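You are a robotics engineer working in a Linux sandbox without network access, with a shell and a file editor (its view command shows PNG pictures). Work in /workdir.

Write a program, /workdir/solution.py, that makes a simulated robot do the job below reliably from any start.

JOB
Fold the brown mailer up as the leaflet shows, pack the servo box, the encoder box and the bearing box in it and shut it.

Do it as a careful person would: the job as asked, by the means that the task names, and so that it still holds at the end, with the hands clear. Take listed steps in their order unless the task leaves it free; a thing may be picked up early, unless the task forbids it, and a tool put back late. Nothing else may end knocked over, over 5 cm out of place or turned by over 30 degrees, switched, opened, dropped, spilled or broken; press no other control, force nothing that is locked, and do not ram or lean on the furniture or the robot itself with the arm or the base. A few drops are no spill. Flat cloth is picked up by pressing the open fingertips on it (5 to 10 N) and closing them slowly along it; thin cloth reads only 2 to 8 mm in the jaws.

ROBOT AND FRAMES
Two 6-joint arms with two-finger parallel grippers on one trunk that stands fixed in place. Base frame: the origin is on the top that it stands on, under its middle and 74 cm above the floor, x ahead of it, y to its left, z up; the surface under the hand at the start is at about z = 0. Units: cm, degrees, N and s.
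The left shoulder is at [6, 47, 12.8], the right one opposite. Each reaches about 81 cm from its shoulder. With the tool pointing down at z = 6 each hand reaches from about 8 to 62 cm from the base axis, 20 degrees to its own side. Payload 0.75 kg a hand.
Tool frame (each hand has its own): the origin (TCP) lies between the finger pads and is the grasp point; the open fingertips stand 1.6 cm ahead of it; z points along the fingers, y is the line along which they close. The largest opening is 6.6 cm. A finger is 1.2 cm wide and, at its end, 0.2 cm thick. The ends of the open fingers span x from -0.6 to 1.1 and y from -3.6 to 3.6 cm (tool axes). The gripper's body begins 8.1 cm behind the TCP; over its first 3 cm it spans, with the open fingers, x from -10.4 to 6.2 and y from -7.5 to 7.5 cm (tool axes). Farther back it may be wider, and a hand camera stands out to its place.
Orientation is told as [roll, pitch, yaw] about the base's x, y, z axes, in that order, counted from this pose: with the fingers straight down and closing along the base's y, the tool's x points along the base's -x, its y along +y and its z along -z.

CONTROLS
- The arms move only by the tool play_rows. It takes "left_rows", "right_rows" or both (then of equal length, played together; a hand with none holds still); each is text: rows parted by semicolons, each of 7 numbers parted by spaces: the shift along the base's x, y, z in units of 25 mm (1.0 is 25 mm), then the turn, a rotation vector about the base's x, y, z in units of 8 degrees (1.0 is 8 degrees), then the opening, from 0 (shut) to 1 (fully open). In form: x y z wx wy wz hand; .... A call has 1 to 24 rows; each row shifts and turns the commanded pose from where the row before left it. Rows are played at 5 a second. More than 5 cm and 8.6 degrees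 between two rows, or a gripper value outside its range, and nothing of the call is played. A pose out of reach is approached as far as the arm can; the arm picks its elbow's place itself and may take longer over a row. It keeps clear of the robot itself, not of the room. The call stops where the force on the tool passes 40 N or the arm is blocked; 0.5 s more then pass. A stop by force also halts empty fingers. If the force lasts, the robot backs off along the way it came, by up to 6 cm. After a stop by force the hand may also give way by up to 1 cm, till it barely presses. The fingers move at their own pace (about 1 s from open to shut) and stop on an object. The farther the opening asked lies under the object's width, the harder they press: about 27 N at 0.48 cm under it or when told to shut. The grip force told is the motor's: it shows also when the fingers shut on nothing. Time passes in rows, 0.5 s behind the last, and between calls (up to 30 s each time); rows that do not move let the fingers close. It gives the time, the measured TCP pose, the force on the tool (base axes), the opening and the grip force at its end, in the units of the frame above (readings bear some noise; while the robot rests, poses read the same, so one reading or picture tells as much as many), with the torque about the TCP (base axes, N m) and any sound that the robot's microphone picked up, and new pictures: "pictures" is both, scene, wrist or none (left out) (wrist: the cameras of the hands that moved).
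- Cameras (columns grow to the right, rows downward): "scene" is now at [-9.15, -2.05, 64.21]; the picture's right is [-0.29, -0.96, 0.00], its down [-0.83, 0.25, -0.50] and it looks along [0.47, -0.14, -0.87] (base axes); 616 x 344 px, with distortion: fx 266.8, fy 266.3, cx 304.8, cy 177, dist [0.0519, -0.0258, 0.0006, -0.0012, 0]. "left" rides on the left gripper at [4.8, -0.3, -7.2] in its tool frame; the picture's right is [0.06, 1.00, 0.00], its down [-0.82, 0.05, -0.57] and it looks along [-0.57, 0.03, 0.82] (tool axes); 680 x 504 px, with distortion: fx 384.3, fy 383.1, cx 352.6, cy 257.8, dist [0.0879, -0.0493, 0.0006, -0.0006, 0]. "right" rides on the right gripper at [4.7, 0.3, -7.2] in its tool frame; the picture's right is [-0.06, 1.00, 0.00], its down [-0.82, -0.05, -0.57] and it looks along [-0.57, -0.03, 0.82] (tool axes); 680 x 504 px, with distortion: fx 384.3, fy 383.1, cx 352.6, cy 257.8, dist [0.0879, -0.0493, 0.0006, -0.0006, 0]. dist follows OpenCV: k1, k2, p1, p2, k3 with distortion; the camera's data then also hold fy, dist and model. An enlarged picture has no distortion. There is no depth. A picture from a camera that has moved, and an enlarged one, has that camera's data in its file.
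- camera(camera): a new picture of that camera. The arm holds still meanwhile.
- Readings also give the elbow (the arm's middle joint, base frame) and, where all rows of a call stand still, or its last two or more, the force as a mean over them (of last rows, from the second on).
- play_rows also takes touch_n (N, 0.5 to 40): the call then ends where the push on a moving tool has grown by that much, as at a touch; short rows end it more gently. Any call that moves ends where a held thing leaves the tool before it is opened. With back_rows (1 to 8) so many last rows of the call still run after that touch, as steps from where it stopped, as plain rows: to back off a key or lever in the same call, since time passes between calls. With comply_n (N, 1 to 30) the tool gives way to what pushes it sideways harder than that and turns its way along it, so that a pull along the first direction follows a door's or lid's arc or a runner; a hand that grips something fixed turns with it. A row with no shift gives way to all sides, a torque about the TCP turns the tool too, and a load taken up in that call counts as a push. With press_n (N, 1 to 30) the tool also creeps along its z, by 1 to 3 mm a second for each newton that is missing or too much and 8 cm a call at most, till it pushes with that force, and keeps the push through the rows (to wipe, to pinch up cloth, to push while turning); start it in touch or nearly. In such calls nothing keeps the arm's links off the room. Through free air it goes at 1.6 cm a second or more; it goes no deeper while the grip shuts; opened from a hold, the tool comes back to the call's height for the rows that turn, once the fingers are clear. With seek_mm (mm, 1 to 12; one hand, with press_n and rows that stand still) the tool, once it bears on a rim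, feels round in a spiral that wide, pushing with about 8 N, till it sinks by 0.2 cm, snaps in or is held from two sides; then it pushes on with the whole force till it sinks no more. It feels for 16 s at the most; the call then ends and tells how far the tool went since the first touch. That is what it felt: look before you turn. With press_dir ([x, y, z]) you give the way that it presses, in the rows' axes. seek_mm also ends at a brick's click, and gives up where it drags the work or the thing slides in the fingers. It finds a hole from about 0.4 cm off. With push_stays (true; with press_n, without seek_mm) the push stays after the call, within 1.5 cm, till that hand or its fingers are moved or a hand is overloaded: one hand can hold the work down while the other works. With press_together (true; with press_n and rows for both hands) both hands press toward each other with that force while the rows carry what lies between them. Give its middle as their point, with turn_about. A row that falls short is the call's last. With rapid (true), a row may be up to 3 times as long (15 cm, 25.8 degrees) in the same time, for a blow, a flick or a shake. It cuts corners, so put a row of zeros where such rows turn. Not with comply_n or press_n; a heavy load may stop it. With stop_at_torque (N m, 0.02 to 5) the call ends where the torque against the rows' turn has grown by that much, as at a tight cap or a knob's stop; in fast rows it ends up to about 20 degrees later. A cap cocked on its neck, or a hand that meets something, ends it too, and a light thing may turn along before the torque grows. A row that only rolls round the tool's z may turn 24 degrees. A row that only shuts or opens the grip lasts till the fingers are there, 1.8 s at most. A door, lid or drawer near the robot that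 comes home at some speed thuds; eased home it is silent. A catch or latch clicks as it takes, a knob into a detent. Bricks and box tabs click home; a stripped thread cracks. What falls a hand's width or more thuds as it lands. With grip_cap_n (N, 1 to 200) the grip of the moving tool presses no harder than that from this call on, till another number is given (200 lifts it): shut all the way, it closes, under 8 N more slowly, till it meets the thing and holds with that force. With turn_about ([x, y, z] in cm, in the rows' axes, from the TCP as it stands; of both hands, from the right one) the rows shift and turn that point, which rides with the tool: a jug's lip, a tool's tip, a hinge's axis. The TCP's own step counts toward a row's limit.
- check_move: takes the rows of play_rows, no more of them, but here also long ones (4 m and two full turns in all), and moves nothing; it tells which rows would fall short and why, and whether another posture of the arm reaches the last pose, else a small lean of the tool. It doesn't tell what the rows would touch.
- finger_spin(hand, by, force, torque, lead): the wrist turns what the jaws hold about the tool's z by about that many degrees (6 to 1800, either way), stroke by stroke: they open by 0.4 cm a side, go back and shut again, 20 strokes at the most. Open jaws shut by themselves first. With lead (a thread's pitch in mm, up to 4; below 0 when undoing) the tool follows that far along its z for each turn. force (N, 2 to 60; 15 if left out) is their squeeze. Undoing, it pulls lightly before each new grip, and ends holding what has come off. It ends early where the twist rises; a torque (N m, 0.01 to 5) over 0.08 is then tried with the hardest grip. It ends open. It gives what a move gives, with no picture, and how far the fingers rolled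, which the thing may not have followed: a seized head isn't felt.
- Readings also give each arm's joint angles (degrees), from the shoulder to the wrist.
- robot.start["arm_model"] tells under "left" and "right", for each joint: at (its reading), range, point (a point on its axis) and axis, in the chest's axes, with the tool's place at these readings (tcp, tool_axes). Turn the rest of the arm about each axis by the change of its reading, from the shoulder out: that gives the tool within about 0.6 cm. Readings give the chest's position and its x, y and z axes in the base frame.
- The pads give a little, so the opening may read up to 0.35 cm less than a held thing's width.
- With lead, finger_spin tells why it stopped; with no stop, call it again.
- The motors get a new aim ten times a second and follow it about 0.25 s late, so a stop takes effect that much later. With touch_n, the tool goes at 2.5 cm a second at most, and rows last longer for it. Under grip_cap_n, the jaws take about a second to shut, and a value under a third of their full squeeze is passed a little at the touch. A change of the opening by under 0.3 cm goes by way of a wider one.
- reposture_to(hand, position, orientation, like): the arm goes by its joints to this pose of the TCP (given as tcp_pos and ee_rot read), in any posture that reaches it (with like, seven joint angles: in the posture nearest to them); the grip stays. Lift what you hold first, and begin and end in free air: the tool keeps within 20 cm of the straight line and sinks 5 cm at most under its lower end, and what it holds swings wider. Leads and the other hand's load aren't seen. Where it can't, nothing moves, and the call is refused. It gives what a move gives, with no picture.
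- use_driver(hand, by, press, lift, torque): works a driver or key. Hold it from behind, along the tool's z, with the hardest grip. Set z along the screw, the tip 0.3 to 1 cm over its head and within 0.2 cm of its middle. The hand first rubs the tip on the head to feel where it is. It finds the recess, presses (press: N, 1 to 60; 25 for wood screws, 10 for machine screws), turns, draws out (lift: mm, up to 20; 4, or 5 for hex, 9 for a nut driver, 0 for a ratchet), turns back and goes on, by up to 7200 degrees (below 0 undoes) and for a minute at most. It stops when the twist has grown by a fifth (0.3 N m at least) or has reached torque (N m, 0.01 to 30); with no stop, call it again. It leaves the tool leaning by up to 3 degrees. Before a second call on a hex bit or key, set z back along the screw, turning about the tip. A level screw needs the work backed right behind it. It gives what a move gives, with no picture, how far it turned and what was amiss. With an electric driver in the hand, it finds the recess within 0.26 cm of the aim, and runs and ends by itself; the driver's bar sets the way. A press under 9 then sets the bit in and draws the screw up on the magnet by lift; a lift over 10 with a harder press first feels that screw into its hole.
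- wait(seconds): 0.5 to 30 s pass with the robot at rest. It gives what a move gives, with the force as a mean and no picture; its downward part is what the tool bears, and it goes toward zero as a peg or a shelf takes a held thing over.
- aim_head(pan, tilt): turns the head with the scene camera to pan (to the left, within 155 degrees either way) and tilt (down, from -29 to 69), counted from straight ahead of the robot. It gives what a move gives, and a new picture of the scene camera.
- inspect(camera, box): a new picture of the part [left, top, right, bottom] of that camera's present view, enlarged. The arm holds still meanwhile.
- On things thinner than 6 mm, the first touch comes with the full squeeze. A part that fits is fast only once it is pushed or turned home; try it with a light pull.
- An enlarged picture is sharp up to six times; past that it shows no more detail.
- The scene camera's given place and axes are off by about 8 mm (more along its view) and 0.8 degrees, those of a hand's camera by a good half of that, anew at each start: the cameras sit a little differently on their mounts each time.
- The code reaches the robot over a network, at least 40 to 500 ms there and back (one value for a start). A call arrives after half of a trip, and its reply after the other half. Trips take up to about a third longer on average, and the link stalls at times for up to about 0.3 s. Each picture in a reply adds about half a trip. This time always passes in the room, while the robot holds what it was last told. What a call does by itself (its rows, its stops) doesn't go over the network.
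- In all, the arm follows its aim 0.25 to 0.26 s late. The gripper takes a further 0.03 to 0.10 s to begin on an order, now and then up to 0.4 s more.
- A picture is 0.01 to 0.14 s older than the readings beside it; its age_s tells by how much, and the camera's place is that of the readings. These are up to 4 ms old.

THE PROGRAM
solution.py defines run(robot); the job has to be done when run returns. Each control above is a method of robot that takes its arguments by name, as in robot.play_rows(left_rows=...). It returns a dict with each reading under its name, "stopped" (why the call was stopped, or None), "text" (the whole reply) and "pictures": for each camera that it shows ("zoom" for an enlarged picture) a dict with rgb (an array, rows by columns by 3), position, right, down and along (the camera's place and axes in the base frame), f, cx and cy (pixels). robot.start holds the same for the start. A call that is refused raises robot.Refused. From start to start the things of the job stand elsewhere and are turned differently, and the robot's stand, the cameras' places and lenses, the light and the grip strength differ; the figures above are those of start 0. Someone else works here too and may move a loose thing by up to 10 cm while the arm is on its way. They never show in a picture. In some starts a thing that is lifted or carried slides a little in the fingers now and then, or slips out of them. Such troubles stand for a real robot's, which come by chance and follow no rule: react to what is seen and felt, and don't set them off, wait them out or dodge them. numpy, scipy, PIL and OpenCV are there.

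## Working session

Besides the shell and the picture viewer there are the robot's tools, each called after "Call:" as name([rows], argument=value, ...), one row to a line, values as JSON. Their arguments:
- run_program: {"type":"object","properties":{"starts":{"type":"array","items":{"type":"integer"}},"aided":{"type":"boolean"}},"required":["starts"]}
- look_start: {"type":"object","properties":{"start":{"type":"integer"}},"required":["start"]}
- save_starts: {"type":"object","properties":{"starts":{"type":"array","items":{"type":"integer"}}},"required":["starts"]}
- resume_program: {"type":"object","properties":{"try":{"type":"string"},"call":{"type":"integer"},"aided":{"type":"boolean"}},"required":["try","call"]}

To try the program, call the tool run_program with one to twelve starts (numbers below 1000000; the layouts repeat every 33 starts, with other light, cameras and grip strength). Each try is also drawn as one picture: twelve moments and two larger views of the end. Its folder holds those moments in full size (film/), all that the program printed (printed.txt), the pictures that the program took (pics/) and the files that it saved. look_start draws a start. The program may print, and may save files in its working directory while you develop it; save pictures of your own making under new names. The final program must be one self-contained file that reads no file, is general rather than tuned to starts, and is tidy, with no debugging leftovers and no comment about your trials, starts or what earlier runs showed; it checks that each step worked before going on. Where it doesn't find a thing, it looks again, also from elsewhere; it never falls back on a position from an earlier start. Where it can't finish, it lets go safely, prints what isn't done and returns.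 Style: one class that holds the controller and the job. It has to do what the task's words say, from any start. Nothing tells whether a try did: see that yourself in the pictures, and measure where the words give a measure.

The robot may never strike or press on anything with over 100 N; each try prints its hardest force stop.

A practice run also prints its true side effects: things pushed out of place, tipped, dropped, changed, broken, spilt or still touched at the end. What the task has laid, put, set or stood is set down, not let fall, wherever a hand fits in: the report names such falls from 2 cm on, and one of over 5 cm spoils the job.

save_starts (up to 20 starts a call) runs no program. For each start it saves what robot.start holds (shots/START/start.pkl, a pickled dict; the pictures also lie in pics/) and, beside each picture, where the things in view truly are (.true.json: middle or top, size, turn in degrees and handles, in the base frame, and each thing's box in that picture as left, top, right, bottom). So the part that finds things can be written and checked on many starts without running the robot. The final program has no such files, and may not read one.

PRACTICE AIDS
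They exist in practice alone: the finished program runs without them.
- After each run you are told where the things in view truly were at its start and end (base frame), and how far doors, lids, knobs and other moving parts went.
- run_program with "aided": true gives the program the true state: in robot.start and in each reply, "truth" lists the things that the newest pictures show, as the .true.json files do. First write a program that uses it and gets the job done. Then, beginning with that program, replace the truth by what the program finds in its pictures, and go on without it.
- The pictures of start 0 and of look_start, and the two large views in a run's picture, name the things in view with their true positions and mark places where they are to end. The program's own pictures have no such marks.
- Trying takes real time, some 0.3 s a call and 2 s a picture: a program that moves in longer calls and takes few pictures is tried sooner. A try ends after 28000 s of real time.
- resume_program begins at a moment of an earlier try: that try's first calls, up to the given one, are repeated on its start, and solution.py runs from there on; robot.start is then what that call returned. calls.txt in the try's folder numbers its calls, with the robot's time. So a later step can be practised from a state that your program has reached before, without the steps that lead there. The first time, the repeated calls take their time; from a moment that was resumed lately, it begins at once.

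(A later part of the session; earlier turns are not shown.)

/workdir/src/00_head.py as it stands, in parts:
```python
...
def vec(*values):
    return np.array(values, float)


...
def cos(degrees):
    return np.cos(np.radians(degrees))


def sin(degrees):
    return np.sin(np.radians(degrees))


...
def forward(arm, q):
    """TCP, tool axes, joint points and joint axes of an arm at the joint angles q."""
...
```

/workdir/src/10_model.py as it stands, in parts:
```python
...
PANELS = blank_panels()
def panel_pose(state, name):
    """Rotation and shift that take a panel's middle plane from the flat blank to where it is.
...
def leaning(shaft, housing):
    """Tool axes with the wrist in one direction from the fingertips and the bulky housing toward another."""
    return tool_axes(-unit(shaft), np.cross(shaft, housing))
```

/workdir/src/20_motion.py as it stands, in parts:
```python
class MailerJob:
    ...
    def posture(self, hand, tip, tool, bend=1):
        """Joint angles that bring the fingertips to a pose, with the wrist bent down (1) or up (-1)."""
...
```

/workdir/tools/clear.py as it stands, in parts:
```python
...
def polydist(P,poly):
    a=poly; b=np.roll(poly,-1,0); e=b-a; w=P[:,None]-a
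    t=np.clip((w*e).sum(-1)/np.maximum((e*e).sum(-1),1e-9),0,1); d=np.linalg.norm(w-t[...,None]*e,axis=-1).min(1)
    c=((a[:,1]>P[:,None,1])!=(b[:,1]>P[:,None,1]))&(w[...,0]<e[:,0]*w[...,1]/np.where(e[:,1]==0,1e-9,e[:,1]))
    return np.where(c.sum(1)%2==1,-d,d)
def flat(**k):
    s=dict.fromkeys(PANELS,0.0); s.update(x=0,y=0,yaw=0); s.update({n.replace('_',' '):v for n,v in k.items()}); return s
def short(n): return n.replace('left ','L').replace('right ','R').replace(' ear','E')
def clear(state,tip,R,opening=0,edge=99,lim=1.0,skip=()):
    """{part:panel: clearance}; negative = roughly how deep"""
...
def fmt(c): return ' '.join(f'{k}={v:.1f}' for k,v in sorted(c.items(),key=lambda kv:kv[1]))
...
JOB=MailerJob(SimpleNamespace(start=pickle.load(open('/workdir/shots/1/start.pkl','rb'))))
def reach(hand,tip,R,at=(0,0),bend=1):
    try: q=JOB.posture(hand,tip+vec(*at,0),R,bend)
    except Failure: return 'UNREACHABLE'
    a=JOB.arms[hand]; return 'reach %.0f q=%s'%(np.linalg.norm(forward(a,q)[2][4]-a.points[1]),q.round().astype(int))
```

View /workdir/view/p.png

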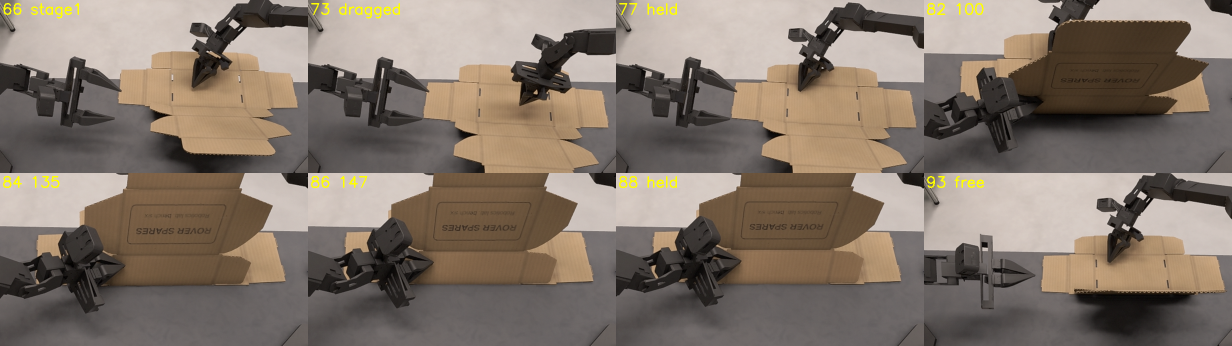

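```bash
cd /workdir
cat >> tools/clear.py <<'E'
def armclear(state,hand,tip,R,at,bend=1,lim=2.5):
    try: q=JOB.posture(hand,tip+vec(*at,0),R,bend)
    except Failure: return {}
    P=forward(JOB.arms[hand],q)[2]-vec(*at,0); pts=P[2]+np.outer(np.linspace(0,1,40),P[4]-P[2]); out={}
    for pn,pan in PANELS.items():
        rot,sh=panel_pose(state,pn); Q=(pts-sh)@rot
        d=np.hypot(np.maximum(polydist(Q[:,:2],pan.outline),0),Q[:,2]).min()-3.5
        if d<lim: out['arm:'+short(pn)]=d
    return out
E
cat > /tmp/t3.py <<'E'
exec(open('/workdir/tools/clear.py').read())
for at,sh,ho,y in (((30,-15.5),(.65,-.4,.64),(1,.8,0),6.5),((29.5,-16),(.55,-.55,.62),(1,.6,0),1),((29.5,-16),(.6,-.5,.62),(1,.6,0),-2),((24,-16),(.6,-.5,.62),(1,.6,0),-2),((29.5,-8),(.55,-.55,.62),(1,.6,0),1),((29.5,-8),(.55,-.55,.62),(1,.6,0),4)):
    R=leaning(vec(*sh),vec(*ho)); tip=vec(4,y,.6); print(at,sh,y,reach('right',tip,R,at))
    for th in (110,125,135): st=flat(back=th); print('  ',th,fmt({**clear(st,tip,R,edge=9.5,skip=['floor','front']),**armclear(st,'right',tip,R,at)}))
print('pusher'); at=(29.5,-16)
for th,sh,ho,y in ((52,(-.25,.95,.2),(-.2,0,1),9.3),(65,(-.3,.94,.15),(-.3,0,1),9.3),(78,(-.4,.9,.15),(-.5,0,1),9.3),(90,(-.55,.8,.2),(-.5,0,1),9),(100,(-.65,.7,.3),(-.3,0,1),6),(112,(-.65,.65,.4),(0,0,1),2),(140,(-.55,.62,.55),(0,0,1),2)):
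    R=leaning(vec(*sh),vec(*ho)); r=6.5;o=.6; tip=vec(-6.65-r*cos(th)-o*sin(th),y,.15+r*sin(th)-o*cos(th))
    print(th,reach('left',tip,R,at,-1),fmt({k:v for k,v in clear(flat(back=th,left_back_ear=10),tip,R,edge=9.5,lim=1.5).items() if k[:3]!='tip'}))
E
python3 /tmp/t3.py
```

```text
(30, -15.5) (0.65, -0.4, 0.64) 6.5 reach 51 q=[ 35  45  75  45  86 -25]
   110 arm:tuck=-0.0 fin-:table=0.8
   125 arm:tuck=-3.4 fin-:table=0.8 arm:lid=2.4
   135 arm:tuck=-3.4 rail:lid=-0.8 rail:tuck=-0.5 fin-:table=0.8
(29.5, -16) (0.55, -0.55, 0.62) 1 reach 44 q=[ 27  35  97  50  76 -35]
   110 rail:RfrontE=0.6 fin-:table=0.8 rail:table=0.9
   125 rail:RfrontE=0.6 fin-:table=0.8 rail:table=0.9 arm:tuck=1.8
   135 rail:lid=-1.3 rail:tuck=-0.2 arm:tuck=0.2 rail:RfrontE=0.6 fin-:table=0.8 rail:table=0.9
(29.5, -16) (0.6, -0.5, 0.62) -2 reach 44 q=[ 24  35  97  45  81 -35]
   110 rail:RfrontE=0.2 fin-:table=0.8
   125 rail:RfrontE=0.2 fin-:table=0.8
   135 rail:lid=-0.9 rail:tuck=-0.4 rail:RfrontE=0.2 fin-:table=0.8 arm:tuck=2.2
(24, -16) (0.6, -0.5, 0.62) -2 reach 39 q=[ 27  28 110  48  75 -38]
   110 rail:RfrontE=0.2 fin-:table=0.8
   125 rail:RfrontE=0.2 fin-:table=0.8
   135 rail:lid=-0.9 rail:tuck=-0.4 rail:RfrontE=0.2 fin-:table=0.8 arm:tuck=2.4
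(29.5, -8) (0.55, -0.55, 0.62) 1 reach 48 q=[ 35  41  85  53  75 -25]
   110 rail:RfrontE=0.6 fin-:table=0.8 rail:table=0.9
   125 rail:RfrontE=0.6 fin-:table=0.8 rail:table=0.9
   135 rail:lid=-1.3 rail:tuck=-0.2 rail:RfrontE=0.6 fin-:table=0.8 arm:tuck=0.9 rail:table=0.9
(29.5, -8) (0.55, -0.55, 0.62) 4 reach 50 q=[ 38  44  79  54  75 -22]
   110 fin-:table=0.8 rail:table=0.9
   125 fin-:table=0.8 arm:tuck=0.9 rail:table=0.9
   135 arm:tuck=-1.4 rail:lid=-1.3 rail:tuck=-0.2 fin-:table=0.8 rail:table=0.9 arm:lid=1.9 arm:Rwing=2.4
pusher
52 reach 34 q=[ 78  30 123   4 -51 -13] fin+:Lwing=-0.2 fin+:LbackE=-0.2 fin+:back=0.0 fin-:Lwing=0.2 fin-:back=0.4 fin-:LbackE=0.5 fin-:lid=0.6 fin+:lid=0.6 cube:table=0.8 house:Lwing=1.4 body:Lwing=1.5
65 reach 34 q=[ 78  30 122   7 -54 -20] fin+:Lwing=-0.2 fin+:back=0.0 fin+:LbackE=0.1 fin-:Lwing=0.6 fin-:back=0.7 fin+:lid=0.7 fin-:LbackE=0.8 fin-:lid=0.8 cube:table=1.1 house:Lwing=1.4
78 reach 35 q=[ 80  30 121  17 -53 -34] fin+:LbackE=0.3 fin+:back=0.4 fin+:Lwing=0.5 fin-:LbackE=0.9 fin-:back=0.9 fin+:lid=0.9 fin-:Lwing=1.1 fin-:lid=1.2
90 reach 37 q=[ 83  30 116  37 -49 -44] fin+:LbackE=0.5 fin+:back=0.5 fin+:Lwing=0.8 fin+:lid=0.9 fin-:back=1.0 fin-:LbackE=1.0 fin-:lid=1.4 fin-:Lwing=1.4
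100 reach 42 q=[ 85  33 103  61 -43 -53] fin+:back=0.8 fin+:lid=1.0 fin-:back=1.2 fin-:lid=1.5
112 reach 47 q=[ 84  38  89  80 -36 -60] fin+:back=1.0 fin+:lid=1.1 fin-:back=1.4
140 reach 49 q=[ 79  38  84 101 -25 -84] fin+:back=0.8 fin-:back=1.1 fin+:lid=1.3
```

```bash
cd /workdir; ls src dev tools runs
```

```text
dev:
base.py
devjob.py
e1.py
e10.py
e11.py
e12.py
e13.py
e14.py
e15.py
e16.py
e17.py
e18.py
e19.py
e2.py
e20.py
e3.py
e4.py
e5.py
e6.py
e7.py
e8.py
e9.py
kin.py
model.py

runs:
002_start1
003_start1
004_start1
006_start3
007_start1
008_start1
009_start1
010_start1
010_start17
011_start1
012_start1
013_start1
014_start1
015_start1
016_start1
017_start1
018_start1
019_start1
020_start1
021_start1
022_start1
023_start1
024_start1
025_start1
026_start1
027_start1
028_start1
029_start1
030_start1
031_start1
032_start1
033_start1
034_start1

src:
00_head.py
10_model.py
20_motion.py

tools:
build.py
calfit.py
camfit.py
clear.py
dry.py
fitarm.py
fitkp.py
geo.py
leaf.py
pics.py
tr.py
vis.py
```

```bash
cd /workdir; cat src/00_head.py src/10_model.py src/20_motion.py
```

```text
"""Folds a roll-end mailer from its flat blank, packs three small boxes in it and shuts it.

Units are cm and degrees. The mailer's own frame has its origin in the middle of the floor,
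x toward the front wall (the one with the notch) and z up.
"""
from types import SimpleNamespace

import cv2
import numpy as np
from scipy.optimize import least_squares
from scipy.spatial.transform import Rotation

HANDS = ("left", "right")
JOINTS = [0, 1, 3, 4, 5, 6]
FULL_OPENING = 6.6
TIP = 1.6
X, Y, Z = np.eye(3)

# How far each joint trails its aim: dead band, its growth with the weight's torque, and sag.
DEAD_BAND = np.array([0.2, 0.42, 0.45, 0.32, 0.3, 0.32])
DEAD_BAND_PER_NM = np.array([0, 0.12, 0, 0, 0, 0])
SAG_PER_NM = np.array([0, 0.22, 0.08, 0.66, 0.3, 0])


class Failure(Exception):
    """A step did not work and cannot be made good."""


def vec(*values):
    return np.array(values, float)


def unit(v):
    v = np.asarray(v, float)
    return v / np.linalg.norm(v)


def cos(degrees):
    return np.cos(np.radians(degrees))


def sin(degrees):
    return np.sin(np.radians(degrees))


def skew(v):
    return np.array([[0, -v[2], v[1]], [v[2], 0, -v[0]], [-v[1], v[0], 0]])


def turn(axis, degrees):
    """Rotation matrix about a unit axis."""
    k = skew(axis)
    return np.eye(3) + sin(degrees) * k + (1 - cos(degrees)) * k @ k


def from_rotvec(degrees):
    return Rotation.from_rotvec(degrees, degrees=True).as_matrix()


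def to_rotvec(matrix):
    return Rotation.from_matrix(matrix).as_rotvec(degrees=True)


def tool_axes(along, closing):
    """Tool orientation with the fingers along one direction and closing along another."""
    z = unit(along)
    y = unit(closing - z * np.dot(closing, z))
    return np.column_stack([np.cross(y, z), y, z])


def read_axes(roll_pitch_yaw):
    return Rotation.from_euler("xyz", roll_pitch_yaw, degrees=True).as_matrix() @ np.diag([-1.0, 1, -1])


def forward(arm, q):
    """TCP, tool axes, joint points and joint axes of an arm at the joint angles q."""
    rot, shift = np.eye(3), np.zeros(3)
    points, axes = np.empty((6, 3)), np.empty((6, 3))
    for i in range(6):
        points[i], axes[i] = rot @ arm.points[i] + shift, rot @ arm.axes[i]
        rot = rot @ turn(arm.axes[i], q[i] - arm.at[i])
        shift = points[i] - rot @ arm.points[i]
    return rot @ arm.tcp + shift, rot @ arm.tool, points, axes


def inverse(arm, tcp, tool, q):
    """Joint angles near q that bring the TCP to a pose, and what is left of the error."""
    q = np.array(q, float)
    for _ in range(40):
        place, rot, points, axes = forward(arm, q)
        error = np.r_[tcp - place, 20 * np.radians(to_rotvec(tool @ rot.T))]
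        if np.linalg.norm(error) < 2e-3:
            break
        jac = np.vstack([np.cross(axes, place - points).T, 20 * axes.T])
        step = np.degrees(jac.T @ np.linalg.solve(jac @ jac.T + 0.01 * np.eye(6), error))
        q += step / max(1, np.abs(step).max() / 20)
    return q, np.linalg.norm(error)


def weight_torque(arm, q):
    """Torque (N m) of the arm's own weight about each joint."""
    tcp, tool, points, axes = forward(arm, q)
    torque = np.zeros(6)
    for centre, mass, count in ((points[2], 0.8, 2), (points[4], 0.6, 3), (tcp - 12 * tool[:, 2], 0.7, 6)):
        lever = centre - points[:count]
        torque[:count] += 0.0981 * mass * (lever[:, 0] * axes[:count, 1] - lever[:, 1] * axes[:count, 0])
    return torque
CARD = 0.3
WALL_X, EAR_Y, SIDE_Y, TOP_Y, INNER_Y, END_Y = 6.65, 10.5, 10.82, 18.15, 18.81, 25.9
FRONT_X, LID_X, TUCK_X, WING_Y = 13.9, -14.0, -26.85, 9.67
SIDES = {"left": 1, "right": -1}


def blank_panels():
    """The panels of the flat blank: parent, a point of the crease, the way out from it, and outline."""
    def mirrored(half):
        return half + [(x, -y) for x, y in half[::-1]]

    def across(half):
        return half + [(-x, y) for x, y in half[::-1]]

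    notch = [(FRONT_X - 1.05 * cos(a), 1.05 * sin(a)) for a in (15, 50, 90)]
    panels = {
        "floor": (None, (0, 0), (1, 0), mirrored([(WALL_X, SIDE_Y), (-WALL_X, SIDE_Y)])),
        "front": ("floor", (WALL_X, 0), (1, 0), mirrored(notch + [(FRONT_X, EAR_Y), (WALL_X, EAR_Y)])),
        "back": ("floor", (-WALL_X, 0), (-1, 0), mirrored([(-WALL_X, EAR_Y), (LID_X, EAR_Y)])),
        "lid": ("back", (LID_X, 0), (-1, 0), mirrored([(LID_X, WING_Y), (TUCK_X, WING_Y)])),
        "tuck": ("lid", (TUCK_X, 0), (-1, 0),
                 mirrored([(TUCK_X, 9.25), (-31.6, 9.25), (-32.6, 8.98), (-33.33, 8.25), (-33.6, 7.25)]))}
    ear = [(13.72, EAR_Y), (13.55, 14.25), (12.15, 16.75), (7.35, 16.75), (6.95, 16.35), (6.95, EAR_Y)]
    wing = [(-14.2, WING_Y), (-14.4, 11.2), (-15.3, 12.6), (-17.0, 14.2), (-19.9, 16.1), (-24.2, 16.1), (-26.3, WING_Y)]
    tabs = [(6.35, INNER_Y), (6.1, END_Y), (4.75, END_Y), (4.6, 26.15), (2.4, 26.15), (2.25, END_Y)]
    for side, sign in SIDES.items():
        for name, parent, crease, outline in (
                ("front ear", "front", EAR_Y, ear), ("back ear", "back", EAR_Y, [(-x, y) for x, y in ear]),
                ("wing", "lid", WING_Y, wing), ("outer", "floor", SIDE_Y, across([(6.8, SIDE_Y), (6.8, TOP_Y)])),
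                ("top", f"{side} outer", TOP_Y, across([(6.35, TOP_Y), (6.35, INNER_Y)])),
                ("inner", f"{side} top", INNER_Y, across(tabs))):
            panels[f"{side} {name}"] = (parent, (0, sign * crease), (0, sign), [(x, sign * y) for x, y in outline])
    return {name: SimpleNamespace(parent=parent, crease=vec(*crease, 0), axis=np.cross(vec(*way, 0), Z),
                                  outline=np.array(outline, float))
            for name, (parent, crease, way, outline) in panels.items()}


PANELS = blank_panels()


def panel_pose(state, name):
    """Rotation and shift that take a panel's middle plane from the flat blank to where it is.

    A state holds the floor's place under "x", "y" and "yaw", and each crease's angle under its panel's name.
    """
    panel = PANELS[name]
    if panel.parent is None:
        return turn(Z, state["yaw"]), vec(state["x"], state["y"], CARD / 2)
    rot, shift = panel_pose(state, panel.parent)
    folded = rot @ turn(panel.axis, state[name])
    return folded, shift + (rot - folded) @ panel.crease


def on_panel(state, name, x, y, inside=0.0):
    """Base-frame place of a point of the flat blank, a given distance to the inside of its panel."""
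    rot, shift = panel_pose(state, name)
    return shift + rot @ vec(x, y, inside)


def leaning(shaft, housing):
    """Tool axes with the wrist in one direction from the fingertips and the bulky housing toward another."""
    return tool_axes(-unit(shaft), np.cross(shaft, housing))




class MailerJob:
    """The controller of both arms and the job that it does with them."""

    def __init__(self, robot):
        self.robot = robot
        self.reply = robot.start
        self.arms = {hand: self.describe_arm(hand) for hand in HANDS}

    # ---------------------------------------------------------------- readings

    def describe_arm(self, hand):
        start = self.robot.start
        model, chest = start["arm_model"][hand], np.array(start["chest position"])
        axes = np.array(model["axis"])[JOINTS]
        arm = SimpleNamespace(
            at=np.array(model["at"])[JOINTS], limits=np.array(model["range"])[JOINTS],
            points=np.array(model["point"])[JOINTS] + chest, axes=axes / np.linalg.norm(axes, axis=1)[:, None],
            tcp=np.array(model["tcp"]) + chest, tool=Rotation.from_matrix(np.array(model["tool_axes"]).T).as_matrix(),
            offsets=np.zeros(6), mount=np.zeros(6), opening=start[hand + "_opening"], trust=0.0)
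        arm.q = arm.at.copy()
        arm.aim = arm.q - SAG_PER_NM * weight_torque(arm, arm.q)
        arm.asked = min(arm.opening, FULL_OPENING)
        arm.goal = arm.q.copy()
        return arm

    def call(self, name, **args):
        """Calls a control and takes in the readings that come back."""
        reply = getattr(self.robot, name)(**args)
        if "left_tcp_pos" in reply:
            self.reply = reply
            for hand, arm in self.arms.items():
                q = np.array(reply[hand + "_joint angles"])[JOINTS]
                exact, _ = inverse(arm, np.array(reply[hand + "_tcp_pos"]), read_axes(reply[hand + "_ee_rot"]), q)
                arm.q = exact if np.abs(exact - q).max() < 0.5 else q
                arm.opening = reply[hand + "_opening"]
        return reply

    def pose(self, hand):
        """Where the middle of the fingertips truly is, and the tool's axes."""
        arm = self.arms[hand]
        tcp, tool = forward(arm, arm.q + arm.offsets)[:2]
        return tcp + TIP * tool[:, 2], tool

    def goal(self, hand):
        """The fingertips' pose that the last move was meant to end in."""
        arm = self.arms[hand]
        tcp, tool = forward(arm, arm.goal + arm.offsets)[:2]
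        return tcp + TIP * tool[:, 2], tool

    # ---------------------------------------------------------------- motion

    def line(self, hand, poses, step=2.5):
        """Joint path (with openings) along straight lines through poses (tip, axes, opening)."""
        arm = self.arms[hand]
        (tip, tool), opening, q = self.goal(hand), arm.asked, arm.goal + arm.offsets
        path = []
        for pose in poses:
            to_tip, to_tool, to_opening = (tuple(pose) + (None, None))[:3]
            to_tip = tip if to_tip is None else np.asarray(to_tip, float)
            to_tool = tool if to_tool is None else to_tool
            opening = opening if to_opening is None else to_opening
            swing = to_rotvec(to_tool @ tool.T)
            count = int(np.ceil(max(np.linalg.norm(to_tip - tip) / step, np.linalg.norm(swing) / 5, 1e-9)))
            for share in np.arange(1, count + 1) / count:
                axes = from_rotvec(swing * share) @ tool
                q, error = inverse(arm, tip + (to_tip - tip) * share - TIP * axes[:, 2], axes, q)
                if error > 0.3 or np.any(np.abs(q - arm.offsets - arm.limits.mean(1)) > np.ptp(arm.limits, axis=1) / 2):
                    raise Failure(f"the {hand} hand cannot reach {np.round(to_tip, 1)}")
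                path.append((q - arm.offsets, opening))
            tip, tool = to_tip, to_tool
        return path

    def posture(self, hand, tip, tool, bend=1):
        """Joint angles that bring the fingertips to a pose, with the wrist bent down (1) or up (-1)."""
        arm = self.arms[hand]
        for roll in (0, 90, -90):
            q, error = inverse(arm, tip - TIP * tool[:, 2], tool, arm.at * vec(1, 1, 1, 0, 1, 0) + vec(0, 0, 0, roll, 0, 0))
            if sin(q[4]) * bend < 0:
                q[3:] = q[3] + 180, -q[4], q[5] + 180
            q = (q - arm.offsets + 180) % 360 - 180
            if error < 0.05 and np.all((arm.limits[:, 0] < q) & (q < arm.limits[:, 1])):
                return q
        raise Failure(f"the {hand} hand cannot reach {np.round(tip, 1)}")

    def swing(self, hand, end, opening=None):
        """Joint path on which all joints turn evenly to the angles given."""
        arm = self.arms[hand]
        start = arm.goal
        poses = [forward(arm, start + (end - start) * share)[:2] for share in np.linspace(0, 1, 11)]
        pace = max(max(np.linalg.norm(b[0] - a[0]) / 3.5, np.linalg.norm(to_rotvec(b[1] @ a[1].T)) / 6.5)
                   for a, b in zip(poses, poses[1:]))
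        count = int(np.ceil(max(10 * pace, np.abs(end - start).max() / 9, 1)))
        return [(start + (end - start) * k / count, arm.asked if opening is None else opening) for k in range(1, count + 1)]

    def rows(self, arm, path):
        """Rows that make the arm follow a joint path, with its lag and sag made up for."""
        tcp, tool = forward(arm, arm.aim)[:2]
        last, rows = arm.q, []
        torque = weight_torque(arm, last)
        side = np.clip((arm.aim + SAG_PER_NM * torque - last) / (DEAD_BAND + DEAD_BAND_PER_NM * abs(torque)), -1, 1)
        for q, opening in path:
            torque = weight_torque(arm, q)
            side = np.clip(side + (q - last) / 0.06, -1, 1)
            aim = q + side * (DEAD_BAND + DEAD_BAND_PER_NM * abs(torque)) - SAG_PER_NM * torque
            to_tcp, to_tool = forward(arm, aim)[:2]
            shift, swing = to_tcp - tcp, to_rotvec(to_tool @ tool.T)
            excess = max(1, np.linalg.norm(shift) / 4.9, np.linalg.norm(swing) / 8.5)
            shift, swing = shift / excess, swing / excess
            tcp, tool, last = tcp + shift, from_rotvec(swing) @ tool, q
            rows.append(" ".join(f"{v:.4f}" for v in (*shift / 2.5, *swing / 8, opening / FULL_OPENING)))
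        arm.aim = inverse(arm, tcp, tool, aim)[0]
        arm.goal, arm.asked = path[-1]
        return ";".join(rows)

    def play(self, paths, free=False, **options):
        """Plays joint paths, one for each hand named. Tells whether they ran to their end."""
        length = max(len(path) for path in paths.values())
        paths = {hand: path + path[-1:] * (length - len(path)) for hand, path in paths.items()}
        for first in range(0, length, 24):
            before = {hand: self.arms[hand].q for hand in paths}
            rows = {hand + "_rows": self.rows(self.arms[hand], path[first:first + 24]) for hand, path in paths.items()}
            reply = self.call("play_rows", **rows, **options)
            if reply["stopped"]:
                for hand in HANDS:
                    self.rest(hand)
                return False
            for hand in paths:
                arm = self.arms[hand]
                if free or any(key.startswith(hand + " hand out of reach") for key in reply):
                    moved = np.abs(arm.q - before[hand]) > 0.3
                    arm.aim += np.where(moved, (arm.q - arm.goal) * (1 - 0.7 * arm.trust), 0)
                    arm.trust = max(arm.trust, float(moved[:3].all()))
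        return True

    def rest(self, hand):
        """Takes the place where an arm has come to rest as its goal."""
        arm = self.arms[hand]
        arm.aim = arm.q - SAG_PER_NM * weight_torque(arm, arm.q)
        arm.goal, arm.trust = arm.q.copy(), 0.0

    def go(self, hand, tip, tool, opening=None, bend=1):
        """Moves through free air to a pose, by the joints where the wrist has to bend over to its other side."""
        arm = self.arms[hand]
        q = self.posture(hand, np.asarray(tip, float), tool, bend)
        if q[4] * arm.q[4] < 0:
            tcp, axes = forward(arm, q)[:2]
            angles = Rotation.from_matrix(axes @ np.diag([-1.0, 1, -1])).as_euler("xyz", degrees=True)
            self.call("reposture_to", hand=hand, position=tcp.tolist(), orientation=angles.tolist(),
                      like=np.insert(q, 2, 0).tolist())
            arm.aim, arm.goal, arm.trust = q, arm.q.copy(), 0.0
        return self.play({hand: self.swing(hand, q, opening)}, free=True)

    def move(self, hand, *poses, step=2.5, free=False, **options):
        return self.play({hand: self.line(hand, poses, step)}, free, **options)
```

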